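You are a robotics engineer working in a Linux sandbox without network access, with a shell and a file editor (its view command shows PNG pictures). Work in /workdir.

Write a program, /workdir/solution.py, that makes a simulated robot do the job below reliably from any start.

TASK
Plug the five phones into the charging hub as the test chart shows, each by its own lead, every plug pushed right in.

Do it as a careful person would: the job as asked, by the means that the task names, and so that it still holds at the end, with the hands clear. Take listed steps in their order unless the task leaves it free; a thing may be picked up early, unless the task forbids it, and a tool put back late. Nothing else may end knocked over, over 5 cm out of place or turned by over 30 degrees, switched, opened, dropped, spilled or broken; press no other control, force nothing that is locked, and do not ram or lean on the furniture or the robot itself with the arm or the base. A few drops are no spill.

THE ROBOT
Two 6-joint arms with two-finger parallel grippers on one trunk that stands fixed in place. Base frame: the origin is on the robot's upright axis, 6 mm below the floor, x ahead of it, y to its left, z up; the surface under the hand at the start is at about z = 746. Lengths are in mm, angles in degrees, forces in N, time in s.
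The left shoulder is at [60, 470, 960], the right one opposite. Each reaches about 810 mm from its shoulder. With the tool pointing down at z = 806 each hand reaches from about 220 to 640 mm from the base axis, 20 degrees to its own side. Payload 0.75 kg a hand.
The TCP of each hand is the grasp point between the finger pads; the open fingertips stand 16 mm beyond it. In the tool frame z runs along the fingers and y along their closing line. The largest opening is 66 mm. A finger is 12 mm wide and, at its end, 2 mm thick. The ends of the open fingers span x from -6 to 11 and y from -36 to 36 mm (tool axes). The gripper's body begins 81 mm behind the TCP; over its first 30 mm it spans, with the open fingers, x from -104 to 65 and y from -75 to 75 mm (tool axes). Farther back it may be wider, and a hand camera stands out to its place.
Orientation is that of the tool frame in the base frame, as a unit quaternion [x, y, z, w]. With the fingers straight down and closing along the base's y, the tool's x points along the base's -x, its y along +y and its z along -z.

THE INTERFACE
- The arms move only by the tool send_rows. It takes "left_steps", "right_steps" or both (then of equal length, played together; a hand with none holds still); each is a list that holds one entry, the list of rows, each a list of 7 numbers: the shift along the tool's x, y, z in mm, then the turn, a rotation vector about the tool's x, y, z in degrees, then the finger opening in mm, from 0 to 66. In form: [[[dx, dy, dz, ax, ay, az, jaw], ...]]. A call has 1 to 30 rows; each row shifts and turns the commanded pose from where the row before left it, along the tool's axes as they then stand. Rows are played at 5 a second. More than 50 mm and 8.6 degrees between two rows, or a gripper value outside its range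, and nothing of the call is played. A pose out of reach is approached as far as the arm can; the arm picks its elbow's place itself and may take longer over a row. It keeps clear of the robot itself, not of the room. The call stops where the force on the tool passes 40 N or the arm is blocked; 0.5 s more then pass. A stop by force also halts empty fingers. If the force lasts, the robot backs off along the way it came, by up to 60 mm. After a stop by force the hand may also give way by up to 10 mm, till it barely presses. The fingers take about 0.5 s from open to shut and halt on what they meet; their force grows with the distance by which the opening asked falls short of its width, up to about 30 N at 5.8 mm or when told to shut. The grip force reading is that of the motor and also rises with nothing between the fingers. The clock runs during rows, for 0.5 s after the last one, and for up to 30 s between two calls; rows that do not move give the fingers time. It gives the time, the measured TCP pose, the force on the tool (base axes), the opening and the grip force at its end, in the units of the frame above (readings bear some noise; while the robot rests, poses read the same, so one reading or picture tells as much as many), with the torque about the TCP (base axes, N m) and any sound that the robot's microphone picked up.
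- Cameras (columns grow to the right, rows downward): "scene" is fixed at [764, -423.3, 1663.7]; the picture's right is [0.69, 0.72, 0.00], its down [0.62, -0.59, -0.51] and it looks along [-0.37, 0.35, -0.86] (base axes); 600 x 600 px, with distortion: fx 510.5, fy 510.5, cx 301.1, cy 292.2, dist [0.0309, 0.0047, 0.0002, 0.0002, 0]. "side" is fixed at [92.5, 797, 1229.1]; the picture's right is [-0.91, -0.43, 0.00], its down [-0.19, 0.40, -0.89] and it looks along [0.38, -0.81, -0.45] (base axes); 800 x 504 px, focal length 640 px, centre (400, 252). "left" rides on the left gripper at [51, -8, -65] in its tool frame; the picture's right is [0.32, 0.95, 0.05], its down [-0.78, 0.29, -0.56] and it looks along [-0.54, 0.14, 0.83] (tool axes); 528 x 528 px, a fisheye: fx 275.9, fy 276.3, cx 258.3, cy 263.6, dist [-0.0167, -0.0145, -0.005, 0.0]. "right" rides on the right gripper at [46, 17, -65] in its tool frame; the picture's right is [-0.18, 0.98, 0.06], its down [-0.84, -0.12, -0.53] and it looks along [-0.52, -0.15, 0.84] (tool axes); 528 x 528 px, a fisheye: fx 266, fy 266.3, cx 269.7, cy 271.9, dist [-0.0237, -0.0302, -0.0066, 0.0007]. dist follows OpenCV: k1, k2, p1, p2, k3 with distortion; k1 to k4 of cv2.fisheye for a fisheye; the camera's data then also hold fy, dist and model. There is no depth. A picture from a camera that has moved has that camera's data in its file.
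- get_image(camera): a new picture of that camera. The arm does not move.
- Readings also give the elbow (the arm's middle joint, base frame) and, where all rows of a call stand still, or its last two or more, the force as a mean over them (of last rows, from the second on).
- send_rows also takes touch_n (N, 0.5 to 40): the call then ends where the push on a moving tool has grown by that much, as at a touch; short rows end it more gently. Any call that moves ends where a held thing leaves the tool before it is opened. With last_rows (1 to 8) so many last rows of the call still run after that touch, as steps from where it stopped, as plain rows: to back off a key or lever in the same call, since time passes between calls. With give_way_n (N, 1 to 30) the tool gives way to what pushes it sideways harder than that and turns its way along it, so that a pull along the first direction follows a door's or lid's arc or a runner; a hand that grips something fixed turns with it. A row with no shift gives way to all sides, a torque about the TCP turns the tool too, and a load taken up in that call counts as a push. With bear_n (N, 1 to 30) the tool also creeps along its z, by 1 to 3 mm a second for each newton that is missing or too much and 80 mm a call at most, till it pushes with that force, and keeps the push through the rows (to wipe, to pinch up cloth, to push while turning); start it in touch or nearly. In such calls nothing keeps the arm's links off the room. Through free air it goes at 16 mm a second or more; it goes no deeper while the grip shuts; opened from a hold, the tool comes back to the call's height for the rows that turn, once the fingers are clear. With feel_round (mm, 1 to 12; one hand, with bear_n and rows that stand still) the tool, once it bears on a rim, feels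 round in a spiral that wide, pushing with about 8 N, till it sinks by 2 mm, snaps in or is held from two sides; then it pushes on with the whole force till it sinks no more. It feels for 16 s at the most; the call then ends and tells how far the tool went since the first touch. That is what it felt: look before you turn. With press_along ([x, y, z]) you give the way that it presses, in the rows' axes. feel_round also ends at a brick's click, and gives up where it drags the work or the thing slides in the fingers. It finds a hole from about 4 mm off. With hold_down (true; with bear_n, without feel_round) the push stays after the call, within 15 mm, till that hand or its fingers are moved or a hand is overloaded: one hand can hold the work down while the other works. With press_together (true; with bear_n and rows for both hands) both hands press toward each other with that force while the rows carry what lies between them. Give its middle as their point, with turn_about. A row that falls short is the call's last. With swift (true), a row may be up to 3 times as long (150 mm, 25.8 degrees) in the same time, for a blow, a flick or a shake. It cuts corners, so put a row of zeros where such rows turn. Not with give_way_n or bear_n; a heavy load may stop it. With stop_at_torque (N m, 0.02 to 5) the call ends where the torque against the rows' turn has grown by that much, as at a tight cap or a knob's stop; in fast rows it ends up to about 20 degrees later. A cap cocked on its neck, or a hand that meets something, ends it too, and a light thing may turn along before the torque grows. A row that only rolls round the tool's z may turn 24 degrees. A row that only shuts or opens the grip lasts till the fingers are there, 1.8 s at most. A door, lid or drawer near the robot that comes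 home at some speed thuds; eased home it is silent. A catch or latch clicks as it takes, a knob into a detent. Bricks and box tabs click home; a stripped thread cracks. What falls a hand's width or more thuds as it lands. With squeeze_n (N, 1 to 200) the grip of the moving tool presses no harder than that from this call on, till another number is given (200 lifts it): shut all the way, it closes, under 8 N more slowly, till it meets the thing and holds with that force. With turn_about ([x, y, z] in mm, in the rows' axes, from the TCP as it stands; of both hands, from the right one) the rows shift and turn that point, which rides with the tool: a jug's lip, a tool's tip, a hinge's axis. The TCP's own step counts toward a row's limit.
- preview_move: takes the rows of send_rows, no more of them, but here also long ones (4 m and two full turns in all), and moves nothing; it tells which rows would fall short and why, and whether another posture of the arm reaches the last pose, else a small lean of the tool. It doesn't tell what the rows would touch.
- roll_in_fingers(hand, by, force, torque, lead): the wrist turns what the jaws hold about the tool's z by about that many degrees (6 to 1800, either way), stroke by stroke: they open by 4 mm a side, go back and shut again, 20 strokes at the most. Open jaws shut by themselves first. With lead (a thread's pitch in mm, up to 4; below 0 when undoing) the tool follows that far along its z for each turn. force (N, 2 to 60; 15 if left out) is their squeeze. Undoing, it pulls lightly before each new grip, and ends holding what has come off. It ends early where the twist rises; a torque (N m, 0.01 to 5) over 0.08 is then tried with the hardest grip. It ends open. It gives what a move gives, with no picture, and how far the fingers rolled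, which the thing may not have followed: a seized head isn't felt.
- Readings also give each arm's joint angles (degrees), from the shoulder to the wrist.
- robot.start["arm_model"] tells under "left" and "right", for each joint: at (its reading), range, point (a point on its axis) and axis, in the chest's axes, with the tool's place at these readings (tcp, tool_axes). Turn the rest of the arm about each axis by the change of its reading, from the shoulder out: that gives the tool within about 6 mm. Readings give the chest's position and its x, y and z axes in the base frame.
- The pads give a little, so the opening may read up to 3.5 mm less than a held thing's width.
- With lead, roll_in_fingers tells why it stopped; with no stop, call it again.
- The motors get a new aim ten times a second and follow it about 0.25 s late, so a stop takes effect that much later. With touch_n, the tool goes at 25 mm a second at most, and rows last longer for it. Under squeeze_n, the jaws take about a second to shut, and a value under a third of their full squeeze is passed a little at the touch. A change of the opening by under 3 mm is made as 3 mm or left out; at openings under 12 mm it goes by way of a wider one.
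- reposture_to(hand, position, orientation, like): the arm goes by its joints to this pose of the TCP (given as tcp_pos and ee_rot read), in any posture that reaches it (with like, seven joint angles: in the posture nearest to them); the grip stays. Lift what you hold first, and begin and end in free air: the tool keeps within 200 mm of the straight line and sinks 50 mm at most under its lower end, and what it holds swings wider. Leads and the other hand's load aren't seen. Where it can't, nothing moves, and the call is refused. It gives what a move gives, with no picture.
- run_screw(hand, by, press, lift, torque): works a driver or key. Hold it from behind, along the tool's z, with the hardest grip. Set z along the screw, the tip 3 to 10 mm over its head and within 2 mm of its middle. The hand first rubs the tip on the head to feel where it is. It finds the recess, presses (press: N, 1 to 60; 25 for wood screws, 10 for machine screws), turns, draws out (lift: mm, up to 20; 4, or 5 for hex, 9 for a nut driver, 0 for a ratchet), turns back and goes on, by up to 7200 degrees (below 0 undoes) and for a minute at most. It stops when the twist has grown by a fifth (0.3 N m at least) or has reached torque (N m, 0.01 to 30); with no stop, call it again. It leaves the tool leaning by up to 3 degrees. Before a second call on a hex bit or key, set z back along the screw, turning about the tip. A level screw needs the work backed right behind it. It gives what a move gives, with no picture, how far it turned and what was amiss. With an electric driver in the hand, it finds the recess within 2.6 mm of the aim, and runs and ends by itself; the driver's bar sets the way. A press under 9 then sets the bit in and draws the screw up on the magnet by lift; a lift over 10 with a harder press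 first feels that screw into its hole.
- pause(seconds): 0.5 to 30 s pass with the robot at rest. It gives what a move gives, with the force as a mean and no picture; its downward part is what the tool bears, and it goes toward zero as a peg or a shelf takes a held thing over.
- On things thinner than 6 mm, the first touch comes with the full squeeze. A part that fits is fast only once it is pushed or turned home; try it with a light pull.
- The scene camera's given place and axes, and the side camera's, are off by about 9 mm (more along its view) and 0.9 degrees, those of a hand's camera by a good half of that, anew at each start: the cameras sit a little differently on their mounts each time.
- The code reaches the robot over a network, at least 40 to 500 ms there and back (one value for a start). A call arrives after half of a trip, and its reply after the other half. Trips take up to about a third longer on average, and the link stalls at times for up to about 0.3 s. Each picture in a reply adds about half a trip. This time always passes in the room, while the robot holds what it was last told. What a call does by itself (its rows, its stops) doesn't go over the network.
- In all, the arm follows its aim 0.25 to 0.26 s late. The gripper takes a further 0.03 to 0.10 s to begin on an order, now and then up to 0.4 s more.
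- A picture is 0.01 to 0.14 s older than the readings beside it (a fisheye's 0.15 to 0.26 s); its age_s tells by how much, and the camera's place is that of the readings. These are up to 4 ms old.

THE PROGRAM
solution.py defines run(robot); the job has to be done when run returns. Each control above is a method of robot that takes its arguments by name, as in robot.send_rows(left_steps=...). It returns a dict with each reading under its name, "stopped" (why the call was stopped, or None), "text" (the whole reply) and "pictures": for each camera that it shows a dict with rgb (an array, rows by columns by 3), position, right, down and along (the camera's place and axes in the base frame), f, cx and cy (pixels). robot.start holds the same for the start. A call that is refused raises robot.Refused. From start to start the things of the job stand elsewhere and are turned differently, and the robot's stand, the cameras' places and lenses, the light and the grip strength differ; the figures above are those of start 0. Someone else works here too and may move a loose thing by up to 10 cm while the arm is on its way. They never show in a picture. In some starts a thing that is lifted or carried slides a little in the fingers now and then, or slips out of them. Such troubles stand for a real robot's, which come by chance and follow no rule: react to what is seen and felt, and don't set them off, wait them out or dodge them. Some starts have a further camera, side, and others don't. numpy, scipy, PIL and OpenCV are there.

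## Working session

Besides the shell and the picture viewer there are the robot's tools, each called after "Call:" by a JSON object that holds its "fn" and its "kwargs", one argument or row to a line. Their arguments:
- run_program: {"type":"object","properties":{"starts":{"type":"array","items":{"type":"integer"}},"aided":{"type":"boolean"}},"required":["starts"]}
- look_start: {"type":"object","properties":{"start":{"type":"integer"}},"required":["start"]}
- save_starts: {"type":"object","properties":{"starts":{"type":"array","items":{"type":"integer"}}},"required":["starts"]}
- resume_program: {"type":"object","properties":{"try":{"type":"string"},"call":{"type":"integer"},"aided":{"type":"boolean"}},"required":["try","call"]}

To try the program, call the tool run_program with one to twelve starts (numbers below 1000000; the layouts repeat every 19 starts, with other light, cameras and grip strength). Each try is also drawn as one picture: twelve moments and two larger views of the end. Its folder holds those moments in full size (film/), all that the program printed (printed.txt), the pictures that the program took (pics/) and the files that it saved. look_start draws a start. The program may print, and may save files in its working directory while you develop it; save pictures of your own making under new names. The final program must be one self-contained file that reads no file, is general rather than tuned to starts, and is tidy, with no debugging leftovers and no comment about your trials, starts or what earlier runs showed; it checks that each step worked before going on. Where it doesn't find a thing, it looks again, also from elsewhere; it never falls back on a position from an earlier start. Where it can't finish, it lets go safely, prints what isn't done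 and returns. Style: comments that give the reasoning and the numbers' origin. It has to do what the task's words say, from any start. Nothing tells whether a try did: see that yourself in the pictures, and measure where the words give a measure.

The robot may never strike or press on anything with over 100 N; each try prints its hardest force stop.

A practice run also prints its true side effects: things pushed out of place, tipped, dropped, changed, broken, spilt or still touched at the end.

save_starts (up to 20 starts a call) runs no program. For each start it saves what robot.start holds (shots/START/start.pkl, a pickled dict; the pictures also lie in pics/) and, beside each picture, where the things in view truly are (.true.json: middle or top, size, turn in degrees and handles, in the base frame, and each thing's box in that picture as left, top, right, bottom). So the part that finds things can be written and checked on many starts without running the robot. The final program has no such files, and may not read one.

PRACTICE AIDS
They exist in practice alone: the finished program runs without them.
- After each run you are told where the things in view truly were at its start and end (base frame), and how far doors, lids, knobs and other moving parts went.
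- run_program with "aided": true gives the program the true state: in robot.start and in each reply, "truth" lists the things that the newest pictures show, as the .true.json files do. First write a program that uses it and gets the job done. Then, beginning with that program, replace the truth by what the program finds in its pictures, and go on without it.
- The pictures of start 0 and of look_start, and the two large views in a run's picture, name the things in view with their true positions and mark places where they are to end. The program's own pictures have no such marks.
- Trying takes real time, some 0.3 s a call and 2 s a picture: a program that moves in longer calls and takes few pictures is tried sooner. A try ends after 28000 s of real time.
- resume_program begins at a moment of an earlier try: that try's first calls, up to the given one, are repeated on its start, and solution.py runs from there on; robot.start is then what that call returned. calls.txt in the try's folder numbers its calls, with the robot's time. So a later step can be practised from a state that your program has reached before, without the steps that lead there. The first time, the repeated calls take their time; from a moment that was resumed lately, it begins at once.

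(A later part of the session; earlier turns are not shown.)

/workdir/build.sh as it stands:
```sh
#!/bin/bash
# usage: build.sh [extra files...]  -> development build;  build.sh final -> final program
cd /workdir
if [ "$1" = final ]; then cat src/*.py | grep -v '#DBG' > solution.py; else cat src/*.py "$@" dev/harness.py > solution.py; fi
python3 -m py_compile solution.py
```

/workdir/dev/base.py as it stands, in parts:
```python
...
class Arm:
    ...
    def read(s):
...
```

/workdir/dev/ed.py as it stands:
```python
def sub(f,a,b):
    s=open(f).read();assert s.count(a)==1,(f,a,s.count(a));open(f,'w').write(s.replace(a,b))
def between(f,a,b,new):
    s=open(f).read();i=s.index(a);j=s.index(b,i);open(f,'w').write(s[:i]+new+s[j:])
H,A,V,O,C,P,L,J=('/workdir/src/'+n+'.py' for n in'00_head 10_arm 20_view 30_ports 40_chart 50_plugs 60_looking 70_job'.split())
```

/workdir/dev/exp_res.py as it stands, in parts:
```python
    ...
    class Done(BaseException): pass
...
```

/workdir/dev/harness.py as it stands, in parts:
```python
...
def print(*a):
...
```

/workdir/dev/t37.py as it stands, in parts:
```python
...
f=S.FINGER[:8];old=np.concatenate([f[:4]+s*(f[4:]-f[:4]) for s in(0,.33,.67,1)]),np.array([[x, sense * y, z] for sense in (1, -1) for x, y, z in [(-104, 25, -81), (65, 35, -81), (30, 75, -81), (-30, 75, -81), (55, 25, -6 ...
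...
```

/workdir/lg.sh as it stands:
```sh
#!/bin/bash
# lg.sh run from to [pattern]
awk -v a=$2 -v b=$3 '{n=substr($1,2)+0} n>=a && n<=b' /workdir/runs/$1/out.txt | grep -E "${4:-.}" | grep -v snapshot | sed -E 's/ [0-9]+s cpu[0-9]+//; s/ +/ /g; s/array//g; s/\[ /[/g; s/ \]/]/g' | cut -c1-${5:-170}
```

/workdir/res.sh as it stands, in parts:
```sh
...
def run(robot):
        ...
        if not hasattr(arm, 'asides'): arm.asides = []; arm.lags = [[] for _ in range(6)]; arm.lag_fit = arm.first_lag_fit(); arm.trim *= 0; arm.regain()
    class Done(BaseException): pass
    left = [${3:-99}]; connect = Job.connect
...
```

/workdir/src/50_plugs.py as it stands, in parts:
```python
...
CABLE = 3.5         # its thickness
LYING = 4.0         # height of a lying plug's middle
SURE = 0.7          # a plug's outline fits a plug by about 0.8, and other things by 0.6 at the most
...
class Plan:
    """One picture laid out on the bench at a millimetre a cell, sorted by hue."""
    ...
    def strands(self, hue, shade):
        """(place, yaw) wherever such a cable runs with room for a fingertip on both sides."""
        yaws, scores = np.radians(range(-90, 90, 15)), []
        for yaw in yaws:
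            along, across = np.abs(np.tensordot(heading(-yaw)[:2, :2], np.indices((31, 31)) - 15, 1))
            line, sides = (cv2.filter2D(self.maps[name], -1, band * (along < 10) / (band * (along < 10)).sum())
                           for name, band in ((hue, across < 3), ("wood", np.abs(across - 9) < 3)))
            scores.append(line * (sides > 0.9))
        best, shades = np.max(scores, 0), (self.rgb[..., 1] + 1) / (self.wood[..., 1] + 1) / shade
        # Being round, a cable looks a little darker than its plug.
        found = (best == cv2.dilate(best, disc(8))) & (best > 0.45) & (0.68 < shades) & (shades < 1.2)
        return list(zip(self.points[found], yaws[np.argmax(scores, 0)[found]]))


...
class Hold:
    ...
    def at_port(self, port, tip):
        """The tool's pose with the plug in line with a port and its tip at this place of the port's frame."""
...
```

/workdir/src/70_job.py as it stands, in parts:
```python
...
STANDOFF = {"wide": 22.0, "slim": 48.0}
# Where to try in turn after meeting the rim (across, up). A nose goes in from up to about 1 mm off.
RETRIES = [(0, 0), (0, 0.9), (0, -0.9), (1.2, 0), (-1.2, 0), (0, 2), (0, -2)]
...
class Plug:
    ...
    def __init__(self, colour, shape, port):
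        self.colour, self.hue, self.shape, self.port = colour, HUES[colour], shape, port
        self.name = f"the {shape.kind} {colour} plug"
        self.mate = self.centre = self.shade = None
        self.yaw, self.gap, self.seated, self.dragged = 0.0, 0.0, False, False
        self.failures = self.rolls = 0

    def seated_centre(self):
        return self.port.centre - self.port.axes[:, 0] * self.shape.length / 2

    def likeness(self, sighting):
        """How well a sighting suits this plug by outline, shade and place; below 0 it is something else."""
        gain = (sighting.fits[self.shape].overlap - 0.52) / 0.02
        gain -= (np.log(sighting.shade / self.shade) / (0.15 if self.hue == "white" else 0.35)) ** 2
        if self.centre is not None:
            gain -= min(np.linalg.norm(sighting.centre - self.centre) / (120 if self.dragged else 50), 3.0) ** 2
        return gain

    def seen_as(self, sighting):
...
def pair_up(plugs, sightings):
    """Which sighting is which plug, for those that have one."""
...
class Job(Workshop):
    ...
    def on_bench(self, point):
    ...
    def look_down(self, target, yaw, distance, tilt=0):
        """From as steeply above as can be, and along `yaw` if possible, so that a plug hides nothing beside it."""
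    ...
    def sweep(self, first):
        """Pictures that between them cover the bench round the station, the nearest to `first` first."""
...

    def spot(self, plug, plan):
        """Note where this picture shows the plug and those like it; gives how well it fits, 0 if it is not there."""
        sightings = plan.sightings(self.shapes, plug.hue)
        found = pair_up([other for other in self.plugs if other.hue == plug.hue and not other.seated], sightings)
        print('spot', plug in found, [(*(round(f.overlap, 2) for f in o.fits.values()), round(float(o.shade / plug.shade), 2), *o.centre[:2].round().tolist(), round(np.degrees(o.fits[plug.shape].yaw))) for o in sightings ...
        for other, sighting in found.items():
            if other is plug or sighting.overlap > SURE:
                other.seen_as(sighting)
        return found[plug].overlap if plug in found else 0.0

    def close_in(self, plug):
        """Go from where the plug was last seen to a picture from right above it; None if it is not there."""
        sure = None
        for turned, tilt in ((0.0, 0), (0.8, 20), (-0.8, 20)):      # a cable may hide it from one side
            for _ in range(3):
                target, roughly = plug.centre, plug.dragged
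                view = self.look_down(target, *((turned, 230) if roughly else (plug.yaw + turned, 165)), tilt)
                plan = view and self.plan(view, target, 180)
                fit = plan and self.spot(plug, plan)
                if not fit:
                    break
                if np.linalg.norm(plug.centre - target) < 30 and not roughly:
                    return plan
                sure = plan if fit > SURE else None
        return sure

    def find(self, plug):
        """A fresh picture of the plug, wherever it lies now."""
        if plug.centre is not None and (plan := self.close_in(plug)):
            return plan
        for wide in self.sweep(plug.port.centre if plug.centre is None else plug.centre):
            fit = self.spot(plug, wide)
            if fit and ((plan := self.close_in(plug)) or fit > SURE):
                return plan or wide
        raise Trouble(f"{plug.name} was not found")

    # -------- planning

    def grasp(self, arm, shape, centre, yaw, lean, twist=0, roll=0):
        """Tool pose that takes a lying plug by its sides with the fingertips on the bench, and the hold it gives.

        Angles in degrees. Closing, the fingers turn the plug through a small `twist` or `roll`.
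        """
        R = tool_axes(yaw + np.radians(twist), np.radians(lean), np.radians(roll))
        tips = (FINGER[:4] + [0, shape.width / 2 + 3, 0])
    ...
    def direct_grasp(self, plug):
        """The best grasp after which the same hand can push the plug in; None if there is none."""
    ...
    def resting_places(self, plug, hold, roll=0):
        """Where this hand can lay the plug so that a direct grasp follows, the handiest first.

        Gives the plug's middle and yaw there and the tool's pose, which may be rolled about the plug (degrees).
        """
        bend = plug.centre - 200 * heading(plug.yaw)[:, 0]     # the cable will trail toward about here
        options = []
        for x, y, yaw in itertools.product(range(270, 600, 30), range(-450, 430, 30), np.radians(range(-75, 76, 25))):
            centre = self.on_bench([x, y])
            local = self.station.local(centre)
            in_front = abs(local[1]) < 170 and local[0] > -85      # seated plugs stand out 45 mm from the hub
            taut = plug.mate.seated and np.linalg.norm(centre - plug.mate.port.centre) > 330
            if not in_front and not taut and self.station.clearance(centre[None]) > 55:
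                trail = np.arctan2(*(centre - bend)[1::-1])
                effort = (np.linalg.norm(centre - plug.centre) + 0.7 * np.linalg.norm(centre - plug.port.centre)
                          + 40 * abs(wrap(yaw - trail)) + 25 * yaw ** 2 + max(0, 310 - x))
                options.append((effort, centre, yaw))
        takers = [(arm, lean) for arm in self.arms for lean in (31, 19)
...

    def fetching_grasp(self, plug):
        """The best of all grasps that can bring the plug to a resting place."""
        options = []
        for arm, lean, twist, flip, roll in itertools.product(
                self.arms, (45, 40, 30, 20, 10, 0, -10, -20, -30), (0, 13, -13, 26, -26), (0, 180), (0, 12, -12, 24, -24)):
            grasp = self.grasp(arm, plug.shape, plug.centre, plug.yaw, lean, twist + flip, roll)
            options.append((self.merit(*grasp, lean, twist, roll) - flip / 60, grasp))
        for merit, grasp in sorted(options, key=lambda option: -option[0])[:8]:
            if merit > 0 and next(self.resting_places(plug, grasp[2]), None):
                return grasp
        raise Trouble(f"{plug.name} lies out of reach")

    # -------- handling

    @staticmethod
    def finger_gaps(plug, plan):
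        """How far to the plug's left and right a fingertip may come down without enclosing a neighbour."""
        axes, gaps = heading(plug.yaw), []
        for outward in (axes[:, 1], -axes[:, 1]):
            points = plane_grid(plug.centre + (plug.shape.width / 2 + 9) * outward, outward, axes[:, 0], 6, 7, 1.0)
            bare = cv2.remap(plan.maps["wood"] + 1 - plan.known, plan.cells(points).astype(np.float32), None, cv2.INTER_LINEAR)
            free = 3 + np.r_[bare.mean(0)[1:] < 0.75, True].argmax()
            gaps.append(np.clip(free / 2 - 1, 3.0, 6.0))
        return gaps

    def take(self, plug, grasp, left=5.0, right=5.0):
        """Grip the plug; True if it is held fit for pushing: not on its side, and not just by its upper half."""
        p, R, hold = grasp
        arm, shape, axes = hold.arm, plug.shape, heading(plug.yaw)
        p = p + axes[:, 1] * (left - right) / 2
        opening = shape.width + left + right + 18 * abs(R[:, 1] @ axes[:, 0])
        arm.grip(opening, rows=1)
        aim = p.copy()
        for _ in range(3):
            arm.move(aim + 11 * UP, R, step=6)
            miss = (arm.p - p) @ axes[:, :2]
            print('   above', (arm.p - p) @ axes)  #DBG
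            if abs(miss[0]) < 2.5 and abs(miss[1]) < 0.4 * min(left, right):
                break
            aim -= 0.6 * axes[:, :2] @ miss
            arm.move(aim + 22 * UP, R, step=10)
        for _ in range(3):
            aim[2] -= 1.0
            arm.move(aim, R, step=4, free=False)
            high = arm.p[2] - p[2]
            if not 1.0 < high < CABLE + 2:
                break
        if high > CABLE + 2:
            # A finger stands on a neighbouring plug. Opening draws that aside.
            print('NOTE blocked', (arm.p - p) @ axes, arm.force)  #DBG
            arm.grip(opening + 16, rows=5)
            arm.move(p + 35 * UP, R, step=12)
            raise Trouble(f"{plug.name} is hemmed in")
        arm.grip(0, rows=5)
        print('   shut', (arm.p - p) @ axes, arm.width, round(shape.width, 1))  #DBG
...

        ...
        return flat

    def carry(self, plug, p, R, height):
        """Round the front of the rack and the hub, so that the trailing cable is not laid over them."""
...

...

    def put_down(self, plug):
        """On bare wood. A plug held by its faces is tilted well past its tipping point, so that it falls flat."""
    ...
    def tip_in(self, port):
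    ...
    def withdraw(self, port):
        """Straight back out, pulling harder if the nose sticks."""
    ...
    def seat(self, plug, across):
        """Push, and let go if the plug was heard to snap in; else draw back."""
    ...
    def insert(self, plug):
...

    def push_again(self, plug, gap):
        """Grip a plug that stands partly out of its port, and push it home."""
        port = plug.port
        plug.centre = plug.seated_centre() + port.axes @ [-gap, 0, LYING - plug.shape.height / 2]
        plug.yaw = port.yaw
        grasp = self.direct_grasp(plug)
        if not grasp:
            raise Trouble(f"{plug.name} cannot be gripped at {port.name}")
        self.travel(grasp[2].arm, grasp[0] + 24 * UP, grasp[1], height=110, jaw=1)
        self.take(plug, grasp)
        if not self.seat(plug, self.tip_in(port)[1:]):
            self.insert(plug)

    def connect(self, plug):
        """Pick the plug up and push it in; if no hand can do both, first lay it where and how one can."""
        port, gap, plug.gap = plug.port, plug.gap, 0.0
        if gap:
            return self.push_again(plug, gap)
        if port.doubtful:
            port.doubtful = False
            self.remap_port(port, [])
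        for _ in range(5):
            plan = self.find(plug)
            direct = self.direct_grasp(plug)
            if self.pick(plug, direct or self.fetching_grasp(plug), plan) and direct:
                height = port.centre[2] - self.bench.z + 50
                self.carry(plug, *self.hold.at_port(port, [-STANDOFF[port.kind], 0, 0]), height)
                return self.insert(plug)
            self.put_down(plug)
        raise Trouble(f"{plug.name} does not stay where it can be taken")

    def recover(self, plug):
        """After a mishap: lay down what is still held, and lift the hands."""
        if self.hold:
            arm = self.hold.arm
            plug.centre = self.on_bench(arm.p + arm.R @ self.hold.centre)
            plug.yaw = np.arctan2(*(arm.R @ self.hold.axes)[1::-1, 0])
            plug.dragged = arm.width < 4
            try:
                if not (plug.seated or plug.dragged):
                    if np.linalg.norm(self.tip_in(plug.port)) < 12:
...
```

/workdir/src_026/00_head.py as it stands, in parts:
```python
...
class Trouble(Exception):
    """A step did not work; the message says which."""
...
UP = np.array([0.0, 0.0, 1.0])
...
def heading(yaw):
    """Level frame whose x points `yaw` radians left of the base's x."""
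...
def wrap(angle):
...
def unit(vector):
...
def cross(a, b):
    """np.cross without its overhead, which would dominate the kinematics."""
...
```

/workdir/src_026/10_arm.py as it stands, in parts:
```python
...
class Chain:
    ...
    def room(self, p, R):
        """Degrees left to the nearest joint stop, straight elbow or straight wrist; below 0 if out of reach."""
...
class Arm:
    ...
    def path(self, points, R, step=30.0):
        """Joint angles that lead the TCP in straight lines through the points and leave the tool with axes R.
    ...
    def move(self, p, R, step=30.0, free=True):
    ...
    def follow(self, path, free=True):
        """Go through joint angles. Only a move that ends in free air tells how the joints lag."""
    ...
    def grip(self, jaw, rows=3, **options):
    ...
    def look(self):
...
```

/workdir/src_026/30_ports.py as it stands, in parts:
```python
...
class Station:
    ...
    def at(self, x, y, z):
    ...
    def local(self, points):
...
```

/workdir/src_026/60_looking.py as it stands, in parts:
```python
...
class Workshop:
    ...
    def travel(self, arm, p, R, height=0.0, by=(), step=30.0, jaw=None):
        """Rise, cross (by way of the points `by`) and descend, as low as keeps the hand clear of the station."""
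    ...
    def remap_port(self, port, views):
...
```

View /workdir/v/a.png

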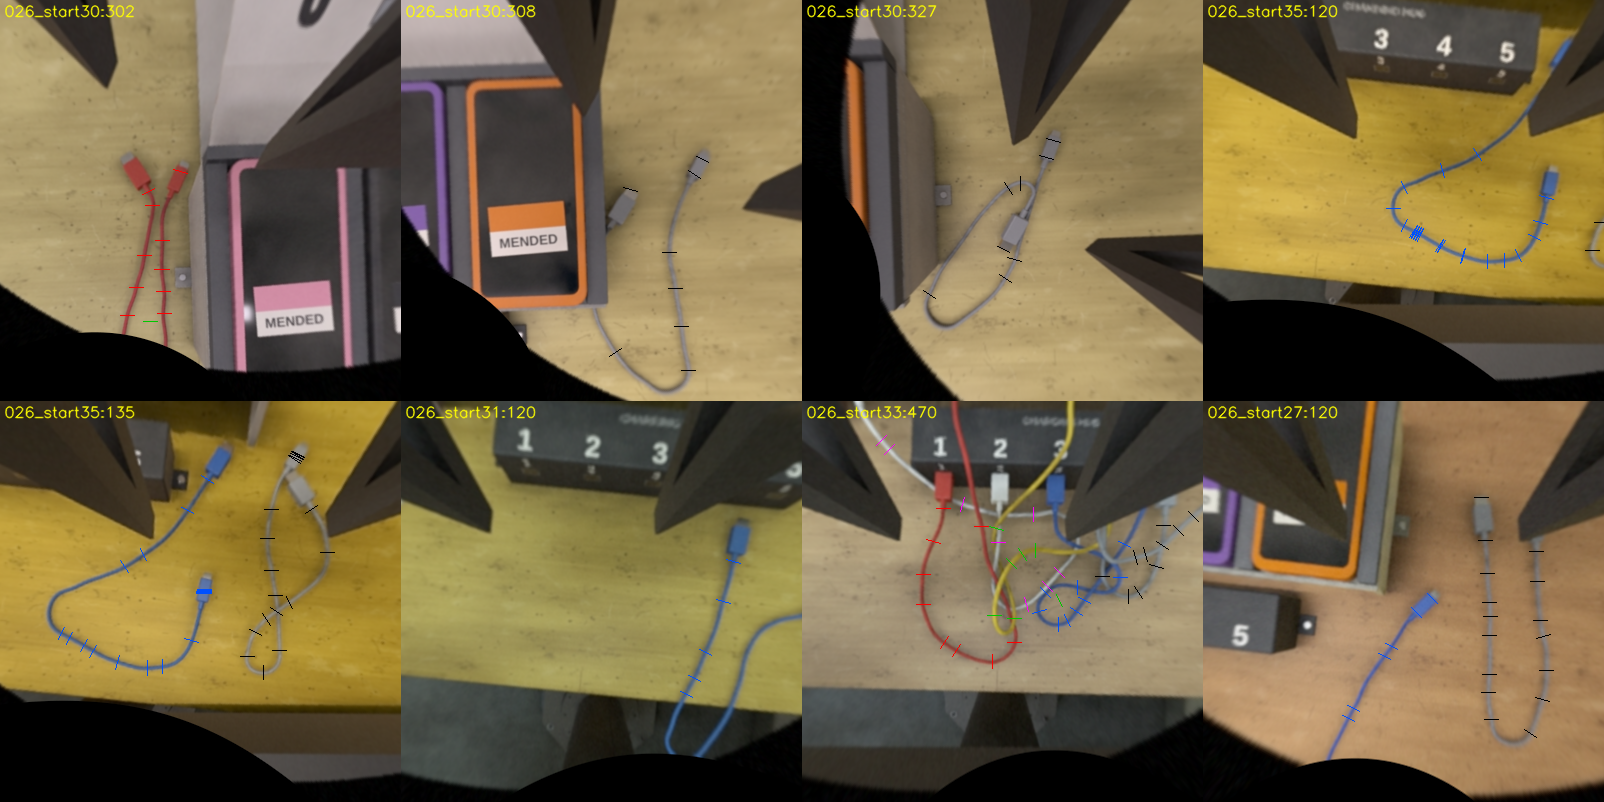

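```bash
cd /workdir/dev; python3 - <<'E'
from ed import *
sub(P,'''np.abs(across - 9) < 3)))
            scores.append(line * (sides > 0.9))''','''np.abs(across - 8.5) < 3.5)))
            scores.append(line - 5 * (1 - sides))''')
sub(P,"(best > 0.45)","(best > 0.4)")
sub(J,'''        self.failures = self.rolls = 0
''','''        self.failures = self.rolls = 0
        self.misses = []        # where a grip on it or its cable has failed
''')
sub(J,'''    def likeness(self, sighting):''','''    def misses_at(self, place):
        return sum(np.linalg.norm(place - miss) < 15 for miss in self.misses)

    def likeness(self, sighting):''')
sub(J,"gain = (sighting.fits[self.shape].overlap - 0.52) / 0.02\n","gain = (sighting.fits[self.shape].overlap - 0.52) / 0.02 - 3 * self.misses_at(sighting.centre)\n")
between(J,"    def spot(self, plug, plan):","    # -------- planning",'''    def spot(self, plug, plan):
        """The plug's sighting in this picture, if it has one. Notes on the way where those like it lie."""
        sightings = plan.sightings(self.shapes, plug.hue)
        found = pair_up([other for other in self.plugs if other.hue == plug.hue and not other.seated], sightings)
        print('spot', plug in found, [(*(round(f.overlap, 2) for f in o.fits.values()), round(float(o.shade / plug.shade), 2), *o.centre[:2].round().tolist(), round(np.degrees(o.fits[plug.shape].yaw))) for o in sightings])  #DBG
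        for other, sighting in found.items():
            if other is not plug and sighting.overlap > SURE:
                other.seen_as(sighting)
        return found.get(plug)

    def close_in(self, plug):
        """Go from where the plug was last seen to a picture from right above it; None if it is not there."""
        sure = None
        for turned, tilt in ((0.0, 0), (0.8, 20), (-0.8, 20)):      # a cable may hide it from one side
            for _ in range(3):
                target, roughly = plug.centre, plug.dragged
                view = self.look_down(target, *((turned, 230) if roughly else (plug.yaw + turned, 165)), tilt)
                plan = view and self.plan(view, target, 180)
                sighting = plan and self.spot(plug, plan)
                if not sighting:
                    break
                plug.seen_as(sighting)
                if np.linalg.norm(plug.centre - target) < 30 and not roughly:
                    return plan
                sure = plan if sighting.overlap > SURE else None
        return sure

    def find(self, plug):
        """A fresh picture of the plug, wherever it lies now; None if it is nowhere to be seen on the bench."""
        if plug.centre is not None and (plan := self.close_in(plug)):
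            return plan
        last, unsure = plug.centre, []
        for wide in self.sweep(plug.whereabouts()):
            sighting = self.spot(plug, wide)
            if sighting and sighting.overlap > SURE:
                plug.seen_as(sighting)
                return self.close_in(plug) or wide
            unsure += [sighting] if sighting else []
        for sighting in sorted(unsure, key=plug.likeness, reverse=True)[:3]:
            plug.seen_as(sighting)
            if plan := self.close_in(plug):
                return plan
        plug.centre = last
        return None

''')
sub(J,'''    def misses_at(self, place):''','''    def whereabouts(self):
        return next(place for place in (self.centre, self.mate.centre, self.port.centre) if place is not None)

    def misses_at(self, place):''')
between(J,"    def fetching_grasp(self, plug):","    # -------- handling",'''    def fetching_grasp(self, plug):
        """The best of all grasps that can bring the plug to a resting place; None if there is none."""
        options = []
        # Rolled by more than this, the upper fingertip would pass over the plug.
        for arm, lean, twist, flip, roll in itertools.product(
                self.arms, (45, 40, 30, 20, 10, 0, -10, -20, -30), (0, 13, -13, 26, -26), (0, 180), (0, 11, -11)):
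            grasp = self.grasp(arm, plug.shape, plug.centre, plug.yaw, lean, twist + flip, roll)
            options.append((self.merit(*grasp, lean, twist, roll) - flip / 60, grasp))
        for merit, grasp in sorted(options, key=lambda option: -option[0])[:8]:
            if merit > 0 and next(self.resting_places(plug, grasp[2]), None):
                return grasp
        return None

    def hauling_grasp(self, plug, strands, origin, shift):
        """Of these places on its cable, the one by which the plug can be drawn farthest along `shift`.

        Gives the place, the cable's yaw, the grasp and where the hand is to go; None if none will do.
        """
        options, way = [], unit(shift)
        for place, yaw in strands:
            run = self.on_bench(np.clip((place + shift)[:2], *OPEN_BENCH)) - place
            ahead, aside = (place - origin) @ way, abs(cross(way, place - origin)[2])
            if run @ way > 40:
                options.append((min(ahead, 150) - aside / 2 + run @ way - 100 * plug.misses_at(place), place, yaw, run))
        for _, place, yaw, run in sorted(options, key=lambda option: -option[0]):
            for lean, arm, flip in itertools.product((0, 15, -15, 30), self.arms, (0, 180)):
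                p, R, hold = grasp = self.grasp(arm, self.shapes[1], place, yaw, lean, flip)
                if min(self.merit(p + share * run, R, hold, 31, 0, 0) for share in (0, 0.5, 1)) > 60:
                    return place, yaw, grasp, p + run
        return None

''')
between(J,"    def take(self, plug, grasp","    def carry(self",'''    @staticmethod
    def shut_on(arm, p, R, axes, opening, play, **options):
        """Come straight down to p, at most `play` mm off across the axes, and shut; False if the way is barred."""
        arm.grip(opening, rows=1)
        aim = p.copy()
        for _ in range(3):
            arm.move(aim + 11 * UP, R, step=6)
            miss = (arm.p - p) @ axes[:, :2]
            print('   above', (arm.p - p) @ axes)  #DBG
            better = aim - 0.6 * axes[:, :2] @ miss
            if abs(miss[0]) < 2.5 and abs(miss[1]) < play or arm.chain.room(better - 3 * UP, R) < 0:
                break
            aim = better
            arm.move(aim + 22 * UP, R, step=10)
        for _ in range(3):
            aim[2] -= 1.0
            arm.move(aim, R, step=4, free=False)
            high = arm.p[2] - p[2]
            if not 1.0 < high < CABLE + 2:
                break
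        if high > CABLE + 2:
            # A finger stands on a neighbouring plug. Opening draws that aside.
            print('NOTE blocked', (arm.p - p) @ axes, arm.force)  #DBG
            arm.grip(opening + 16, rows=5)
            return False
        arm.grip(0, rows=5, **options)
        print('   shut', (arm.p - p) @ axes, arm.width)  #DBG
        return True

    def take(self, plug, grasp, left=5.0, right=5.0):
        """Grip the plug; True if it is held fit for pushing: not tilted, and not just by its upper half."""
        p, R, hold = grasp
        arm, shape, axes = hold.arm, plug.shape, heading(plug.yaw)
        p = p + axes[:, 1] * (left - right) / 2
        opening = shape.width + left + right + 18 * abs(R[:, 1] @ axes[:, 0])
        if not self.shut_on(arm, p, R, axes, opening, 0.4 * min(left, right)):
            arm.move(p + 35 * UP, R, step=12)
            raise Trouble(f"{plug.name} is hemmed in")
        if not shape.height - 2.4 < arm.width < np.hypot(shape.width, shape.height):        # the pads give 1 mm
            if abs(arm.width + 1 - plug.mate.shape.width) < 1 and not plug.mate.seated:
                plug.centre, plug.mate.centre = plug.mate.centre, plug.centre       # it is the other end
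            arm.grip(max(opening, arm.width + 4))
            arm.move(p + 35 * UP, R, step=12)
            raise Trouble(f"{plug.name} was not gripped cleanly")
        hold.centre += (p - arm.p) @ R * [1, 0, 1]
        self.taken = self.hold = hold
        return -2.4 < arm.width - shape.width < 0.2 and arm.p[2] - p[2] < 2.5

    def pick(self, plug, grasp, plan):
        p, R, hold = grasp
        left, right = self.finger_gaps(plug, plan)
        plug.misses.append(plug.centre)     # unless all goes well
        # The fingers come down shut and open only just above the plug, so that no arching cable gets between them.
        self.travel(hold.arm, p + heading(plug.yaw) @ [0, (left - right) / 2, 24], R, height=80, jaw=1)
        below = self.plan(hold.arm.look(), plug.centre, 0)
        middle = np.s_[Plan.HALF + 2:-Plan.HALF - 2, Plan.HALF + 2:-Plan.HALF - 2]
        print('pick', hold.arm.side, 'gaps', left, right, 'hue', np.array([below.maps[plug.hue][middle].mean(), below.known[middle].mean()]), 'z', R[:, 2] @ heading(plug.yaw), 'q', np.degrees(hold.arm.q).round())  #DBG
        if below.maps["wood"][middle].mean() > 0.7:
            raise Trouble(f"{plug.name} has been moved")
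        flat = self.take(plug, grasp, left, right)
        hold.arm.move(p + 35 * UP, R, step=12)
        plug.misses.pop()
        return flat

    def haul(self, plug):
        """By its cable, draw a plug that cannot be seen or gripped toward the open bench beside the hub."""
        origin = self.on_bench(plug.whereabouts())
        shift = 150 * unit(self.station.at(0, np.copysign(340, self.station.local(origin)[1]), LYING) - origin)
        for wide in self.sweep(origin + shift):
            choice = self.hauling_grasp(plug, wide.strands(plug.hue, plug.shade), origin, shift)
            # Seen from right above, a cable that arches off the bench shows in its true place.
            view = choice and self.look_down(choice[0], 0.0, 165)
            choice = view and self.hauling_grasp(plug, self.plan(view, choice[0], 0).strands(plug.hue, plug.shade), origin, shift)
            if choice:
                break
        else:
            raise Trouble(f"the cable of {plug.name} cannot be got hold of")
        place, yaw, (p, R, hold), goal = choice
        arm = hold.arm
        print('NOTE haul', plug.name, origin, place, round(np.degrees(yaw)), goal, arm.side)  #DBG
        self.travel(arm, p + 24 * UP, R, height=80, jaw=15)
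        try:
            # Gripped this lightly, the cable slides through the fingers before it pulls a plug out of a port.
            if self.shut_on(arm, p, R, heading(yaw), 15, 2.5, squeeze_n=2) and 1 < arm.width < CABLE + 2:
                arm.follow(arm.path([p + 15 * UP, goal + 15 * UP, goal + 5 * UP], R, step=12))
                print('   hauled', arm.width)  #DBG
                plug.centre, plug.dragged, plug.mate.dragged = origin + 0.8 * (goal - p), True, True
            else:
                plug.misses.append(place)
        finally:
            arm.grip(15, squeeze_n=200)
            arm.move(arm.p + 35 * UP, R, step=12)

''')
between(J,"    def push_again(self, plug, gap):","    def recover(self",'''    def push_again(self, plug, gap):
        """Grip a plug that stands partly out of its port, and push it home. The farther out, the more it droops."""
        port = plug.port
        plug.centre = plug.seated_centre() + port.axes @ [-gap, 0, LYING - plug.shape.height / 2 - 0.12 * gap ** 2]
        plug.yaw = port.yaw
        grasp = self.direct_grasp(plug)
        if not grasp:
            raise Trouble(f"{plug.name} cannot be gripped at {port.name}")
        self.travel(grasp[2].arm, grasp[0] + 24 * UP, grasp[1], height=110, jaw=1)
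        self.take(plug, grasp, 7.0, 7.0)
        if gap > 3:
            self.withdraw(port)
        if gap > 3 or not self.seat(plug, self.tip_in(port)[1:]):
            self.insert(plug)

    def connect(self, plug):
        """Pick the plug up and push it in; if no hand can do both, first bring it where and how one can."""
        port, gap, plug.gap = plug.port, plug.gap, 0.0
        if gap:
            return self.push_again(plug, gap)
        if port.doubtful:
            port.doubtful = False
            self.remap_port(port, [])
        for _ in range(5):
            plan = self.find(plug)
            if not plan:
                self.haul(plug)
                raise Trouble(f"{plug.name} was not found")
            direct = self.direct_grasp(plug)
            grasp = direct or self.fetching_grasp(plug)
            if not grasp or plug.misses_at(plug.centre) > 1:
                self.haul(plug)
            elif self.pick(plug, grasp, plan) and direct:
                self.carry(plug, *self.hold.at_port(port, [-STANDOFF[port.kind], 0, 0]), ALOFT)
                return self.insert(plug)
            else:
                self.put_down(plug)
        raise Trouble(f"{plug.name} does not stay where it can be taken")

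''')
sub(J,'''# Where to try in turn after meeting the rim''','''ALOFT = 110.0       # carried this high, a plug passes over the cables that arch down from the phones
OPEN_BENCH = [290, -470], [600, 470]        # least and greatest x and y at which a cable is let go: well on the bench
# Where to try in turn after meeting the rim''')
sub(J,"+ 40 * abs(wrap(yaw - trail))","+ 55 * abs(wrap(yaw - trail))")
E
cd ..; python3 - <<'E'
s=open('/workdir/res.sh').read()
s=s.replace("    class Done(BaseException)","    for p in job.plugs: p.__dict__.setdefault('misses', [])\n    class Done(BaseException)")
open('/workdir/res.sh','w').write(s)
E
./res.sh 026_start30 299
```

```text
(no output)
```

Call:
{"fn": "resume_program", "kwargs": {
  "try": "026_start30",
  "call": 299
}}

```text
start 30: the program ran to its end; ended at 930 s after 163 calls; force stops 0; side effects: none; picture: runs/027_start30/film.png
truly, at the start (base frame, mm): red test lead middle [549.0, 294.0, 750.0]; wide red plug middle [675.0, 304.0, 752.0], turned -56.0 degrees; slim red plug middle [665.0, 264.0, 751.0], turned -119.0 degrees; white test lead middle [353.0, 296.0, 750.0]; wide white plug middle [489.0, 337.0, 752.0], turned -93.0 degrees; slim white plug middle [460.0, 207.0, 751.0], turned -112.0 degrees; blue test lead middle [334.0, -150.0, 752.0]; wide blue plug middle [470.0, -176.0, 753.0], turned -104.0 degrees; slim blue plug middle [429.0, -177.0, 751.0], turned -58.0 degrees; yellow test lead middle [361.0, 464.0, 750.0]; wide yellow plug middle [435.0, 541.0, 752.0], turned -85.0 degrees; slim yellow plug middle [512.0, 457.0, 751.0], turned -109.0 degrees; grey test lead middle [502.0, -253.0, 750.0]; wide grey plug middle [598.0, -227.0, 752.0], turned -122.0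 degrees; slim grey plug middle [640.0, -304.0, 751.0], turned -117.0 degrees; purple phone middle [582.0, -58.0, 818.0], turned -88.0 degrees
truly, at the end (base frame, mm): red test lead middle [349.0, 98.0, 772.0]; wide red plug middle [427.0, 136.0, 772.0], turned -89.0 degrees; slim red plug middle [493.0, 112.0, 818.0], turned -88.0 degrees; white test lead middle [372.0, 109.0, 768.0]; wide white plug middle [429.0, 80.0, 772.0], turned -89.0 degrees; slim white plug middle [490.0, 197.0, 817.0], turned -88.0 degrees; blue test lead middle [411.0, 30.0, 769.0]; wide blue plug middle [431.0, 24.0, 772.0], turned -88.0 degrees; slim blue plug middle [497.0, -60.0, 818.0], turned -88.0 degrees; yellow test lead middle [372.0, -48.0, 768.0]; wide yellow plug middle [432.0, -32.0, 772.0], turned -89.0 degrees; slim yellow plug middle [494.0, 26.0, 817.0], turned -88.0 degrees; grey test lead middle [366.0, -172.0, 771.0]; wide grey plug middle [434.0, -88.0, 772.0], turned -89.0 degrees; slim grey plug middle [500.0, -146.0, 818.0], turned -88.0 degrees; pink phone middle [575.0, 200.0, 818.0], turned -88.0 degrees
```

```bash
cd /workdir; ./lg.sh 027_start30 0 200 'NOTE|Trying|pick|shut|====|haul|spot|left' 150 | head -40
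```

```text
[0] ===== the slim red plug
[3] spot True [(0.88, 0.75, 0.85, 673.0, 308.0, 34), (0.72, 0.88, 1.03, 668.0, 268.0, -23)]
[7] NOTE haul the slim red plug [667.61 268.1 752.92] [474.4 326.33 752.92] 0 [338.82 383.73 764.92] left
[14] shut [0.91 2.45 -0.28] 3.2
[15] hauled 3.2
[20] spot True [(0.88, 0.76, 1.15, 533.0, 337.0, 11), (0.76, 0.88, 1.26, 527.0, 300.0, -24)]
[22] spot True [(0.88, 0.76, 1.07, 532.0, 337.0, 9), (0.75, 0.89, 1.13, 526.0, 301.0, -23)]
[24] pick left gaps 6.0 6.0 hue [0.94 1.] z [0.42 0. -0.91] q [20. 30. 107. 3. 17. -6.]
[28] shut [-0.61 0.67 0.12] 11.6
[42] ===== the wide red plug
[45] spot True [(0.88, 0.72, 1.29, 514.0, 334.0, 58)]
[47] spot True [(0.89, 0.74, 1.18, 514.0, 334.0, 58)]
[49] pick left gaps 6.0 6.0 hue [0.99 1.] z [0.22 -0.04 -0.97] q [23. 35. 94. -17. 46. 82.]
[53] shut [0.16 -0.25 0.13] 15.4
[68] ===== the wide grey plug
[72] spot True [(0.67, 0.8, 0.85, 642.0, -301.0, -26), (0.75, 0.62, 0.85, 601.0, -224.0, -32)]
[75] pick right gaps 6.0 6.0 hue [0.97 1.] z [-0.17 0.19 -0.97] q [19. 61. 43. 16. 75. -135.]
[79] shut [1.27 1.23 0.12] 16.2
[82] NOTE put down the wide grey plug [540. -300. 752.92] -25 0 1.0
[90] spot True [(0.74, 0.85, 0.9, 627.0, -301.0, 12), (0.87, 0.67, 0.94, 541.0, -295.0, -23)]
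[92] pick right gaps 6.0 6.0 hue [1. 1.] z [0.42 0. -0.91] q [27. 36. 95. -32. 38. 73.]
[96] shut [0.39 -0.3 -0.54] 15.4
[111] ===== the slim grey plug
[114] spot True [(0.71, 0.87, 1.01, 602.0, -295.0, -28)]
[116] spot True [(0.72, 0.87, 0.99, 604.0, -296.0, -29)]
[118] pick right gaps 6.0 6.0 hue [0.94 1.] z [0.42 -0. -0.91] q [24. 46. 75. -27. 48. 69.]
[122] shut [0.33 0.93 -0.4] 11.6
[140] ===== check
[163] left []
```

```bash
cd /workdir; ls runs/026_start33/snap*; ./lg.sh 026_start33 415 470 'NOTE|Trying|pick|shut|====|gap' 150 | head -30; ./res.sh 026_start33 448 5
```

```text
runs/026_start33/snap_109.pkl
runs/026_start33/snap_137.pkl
runs/026_start33/snap_162.pkl
runs/026_start33/snap_188.pkl
runs/026_start33/snap_215.pkl
runs/026_start33/snap_239.pkl
runs/026_start33/snap_266.pkl
runs/026_start33/snap_319.pkl
runs/026_start33/snap_365.pkl
runs/026_start33/snap_390.pkl
runs/026_start33/snap_418.pkl
runs/026_start33/snap_448.pkl
runs/026_start33/snap_455.pkl
runs/026_start33/snap_501.pkl
runs/026_start33/snap_547.pkl
runs/026_start33/snap_593.pkl
runs/026_start33/snap_639.pkl
[418] ===== check
[422] gap the slim grey plug [0.15 -0.6 0.]
[424] gap the wide grey plug [-0.25 -0.11 0.]
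[426] gap the slim blue plug [-0.26 0.01 0.]
[428] gap the wide yellow plug [-0.46 -0.37 0.]
[430] gap the slim yellow plug [-0.97 -0.23 0.]
[432] gap the wide blue plug [-0.02 -0.13 0.]
[434] gap the wide white plug [-0.53 -0.15 0.]
[438] gap the slim red plug [-0.57 0.05 0.]
[440] gap the wide red plug [-0.22 -0.09 0.]
[442] gap the slim white plug [7.01 1.94 0.]
[444] gap the slim white plug [7.96 0.86 0.]
[446] gap the slim white plug [2.74 3. 0.]
[448] gap the slim white plug [6.54 2.02 0.]
[448] NOTE check the slim white plug False [np.float64(7.01128981242545), np.float64(7.962019943253862), np.float64(6.535361363738134)]
[448] ===== the slim white plug
[453] shut [0.08 0.35 -2.44] 0.0 12.2
[455] Trying again: the slim white plug was not gripped cleanly.
[455] ===== the slim white plug
```

Call:
{"fn": "resume_program", "kwargs": {
  "try": "026_start33",
  "call": 448
}}

```text
start 33: the program ran to its end; ended at 1129 s after 65 calls; force stops 0; side effects: none; picture: runs/028_start33/film.png
truly, at the start (base frame, mm): red test lead middle [353.0, 317.0, 733.0]; wide red plug middle [485.0, 335.0, 734.0], turned -64.0 degrees; slim red plug middle [445.0, 349.0, 734.0], turned -124.0 degrees; white test lead middle [331.0, 202.0, 732.0]; wide white plug middle [459.0, 212.0, 734.0], turned -106.0 degrees; slim white plug middle [435.0, 116.0, 734.0], turned -132.0 degrees; blue test lead middle [346.0, -319.0, 732.0]; wide blue plug middle [502.0, -344.0, 734.0], turned -109.0 degrees; slim blue plug middle [405.0, -333.0, 734.0], turned -53.0 degrees; yellow test lead middle [484.0, 253.0, 733.0]; wide yellow plug middle [640.0, 281.0, 734.0], turned -84.0 degrees; slim yellow plug middle [554.0, 249.0, 734.0], turned -61.0 degrees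; grey test lead middle [341.0, -475.0, 733.0]; wide grey plug middle [436.0, -387.0, 734.0], turned -40.0 degrees; slim grey plug middle [451.0, -441.0, 734.0], turned -71.0 degrees; pink phone middle [552.0, 112.0, 798.0], turned -91.0 degrees
truly, at the end (base frame, mm): red test lead middle [324.0, 29.0, 752.0]; wide red plug middle [405.0, 50.0, 753.0], turned -93.0 degrees; slim red plug middle [469.0, 30.0, 798.0], turned -91.0 degrees; white test lead middle [367.0, 8.0, 747.0]; wide white plug middle [404.0, -1.0, 752.0], turned -91.0 degrees; slim white plug middle [470.0, 114.0, 797.0], turned -92.0 degrees; blue test lead middle [341.0, -91.0, 752.0]; wide blue plug middle [403.0, -52.0, 753.0], turned -90.0 degrees; slim blue plug middle [465.0, -137.0, 798.0], turned -91.0 degrees; yellow test lead middle [347.0, -30.0, 765.0]; wide yellow plug middle [402.0, -103.0, 753.0], turned -91.0 degrees; slim yellow plug middle [467.0, -53.0, 799.0], turned -92.0 degrees; grey test lead middle [356.0, -137.0, 767.0]; wide grey plug middle [402.0, -154.0, 752.0], turned -91.0 degrees; slim grey plug middle [463.0, -220.0, 798.0], turned -91.0 degrees; pink phone middle [553.0, 112.0, 798.0], turned -91.0 degrees
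```

```bash
cd /workdir; ./lg.sh 028_start33 0 70 'NOTE|Trying|pick|shut|====|slim white|fit|left' 130 | grep -v "fit.*0\. .*xx" | head -12; ./build.sh; cp -r src src_029
```

```text
[0] ===== the slim white plug
[5] shut [0.23 -0.19 -1.39] 11.4
[8] fit [3.58, 4.0, 4.0, 3.66] [0.42 0.11 0.03] [-1.48 -20.99 -0.09]
[15] NOTE missed the slim white plug [0.33 0.] [0.1 -1.55 -0.91]
[18] fit [3.62, 3.62, 3.57, 3.62] [0.38 0.2 0.11] [-0.34 0.44 -0.06]
[25] NOTE missed the slim white plug [0.33 0.9] [0.37 -1.66 -0.62]
[28] fit [3.69, 3.63, 3.63, 3.29] [-0.04 0.18 -0.] [-0.17 0.17 -0.09]
[42] ===== check
[45] fit [3.76, 3.63, 3.63, 3.63] [-0.07 0.93 0.22] [-0.99 0.24 -1.26]
[47] fit [4.09, 4.07, 4.07, 4.09] [-0.04 0.34 0.55] [-0.86 -1.87 0.12]
[49] fit [3.53, 3.53, 3.53, 3.53] [0.19 0.08 0.48] [-0.84 1.46 -0.54]
[51] fit [4.23, 4.1, 4.1, 4.1] [0.29 0.76 0.8] [-0.64 -0.15 -0.28]
```

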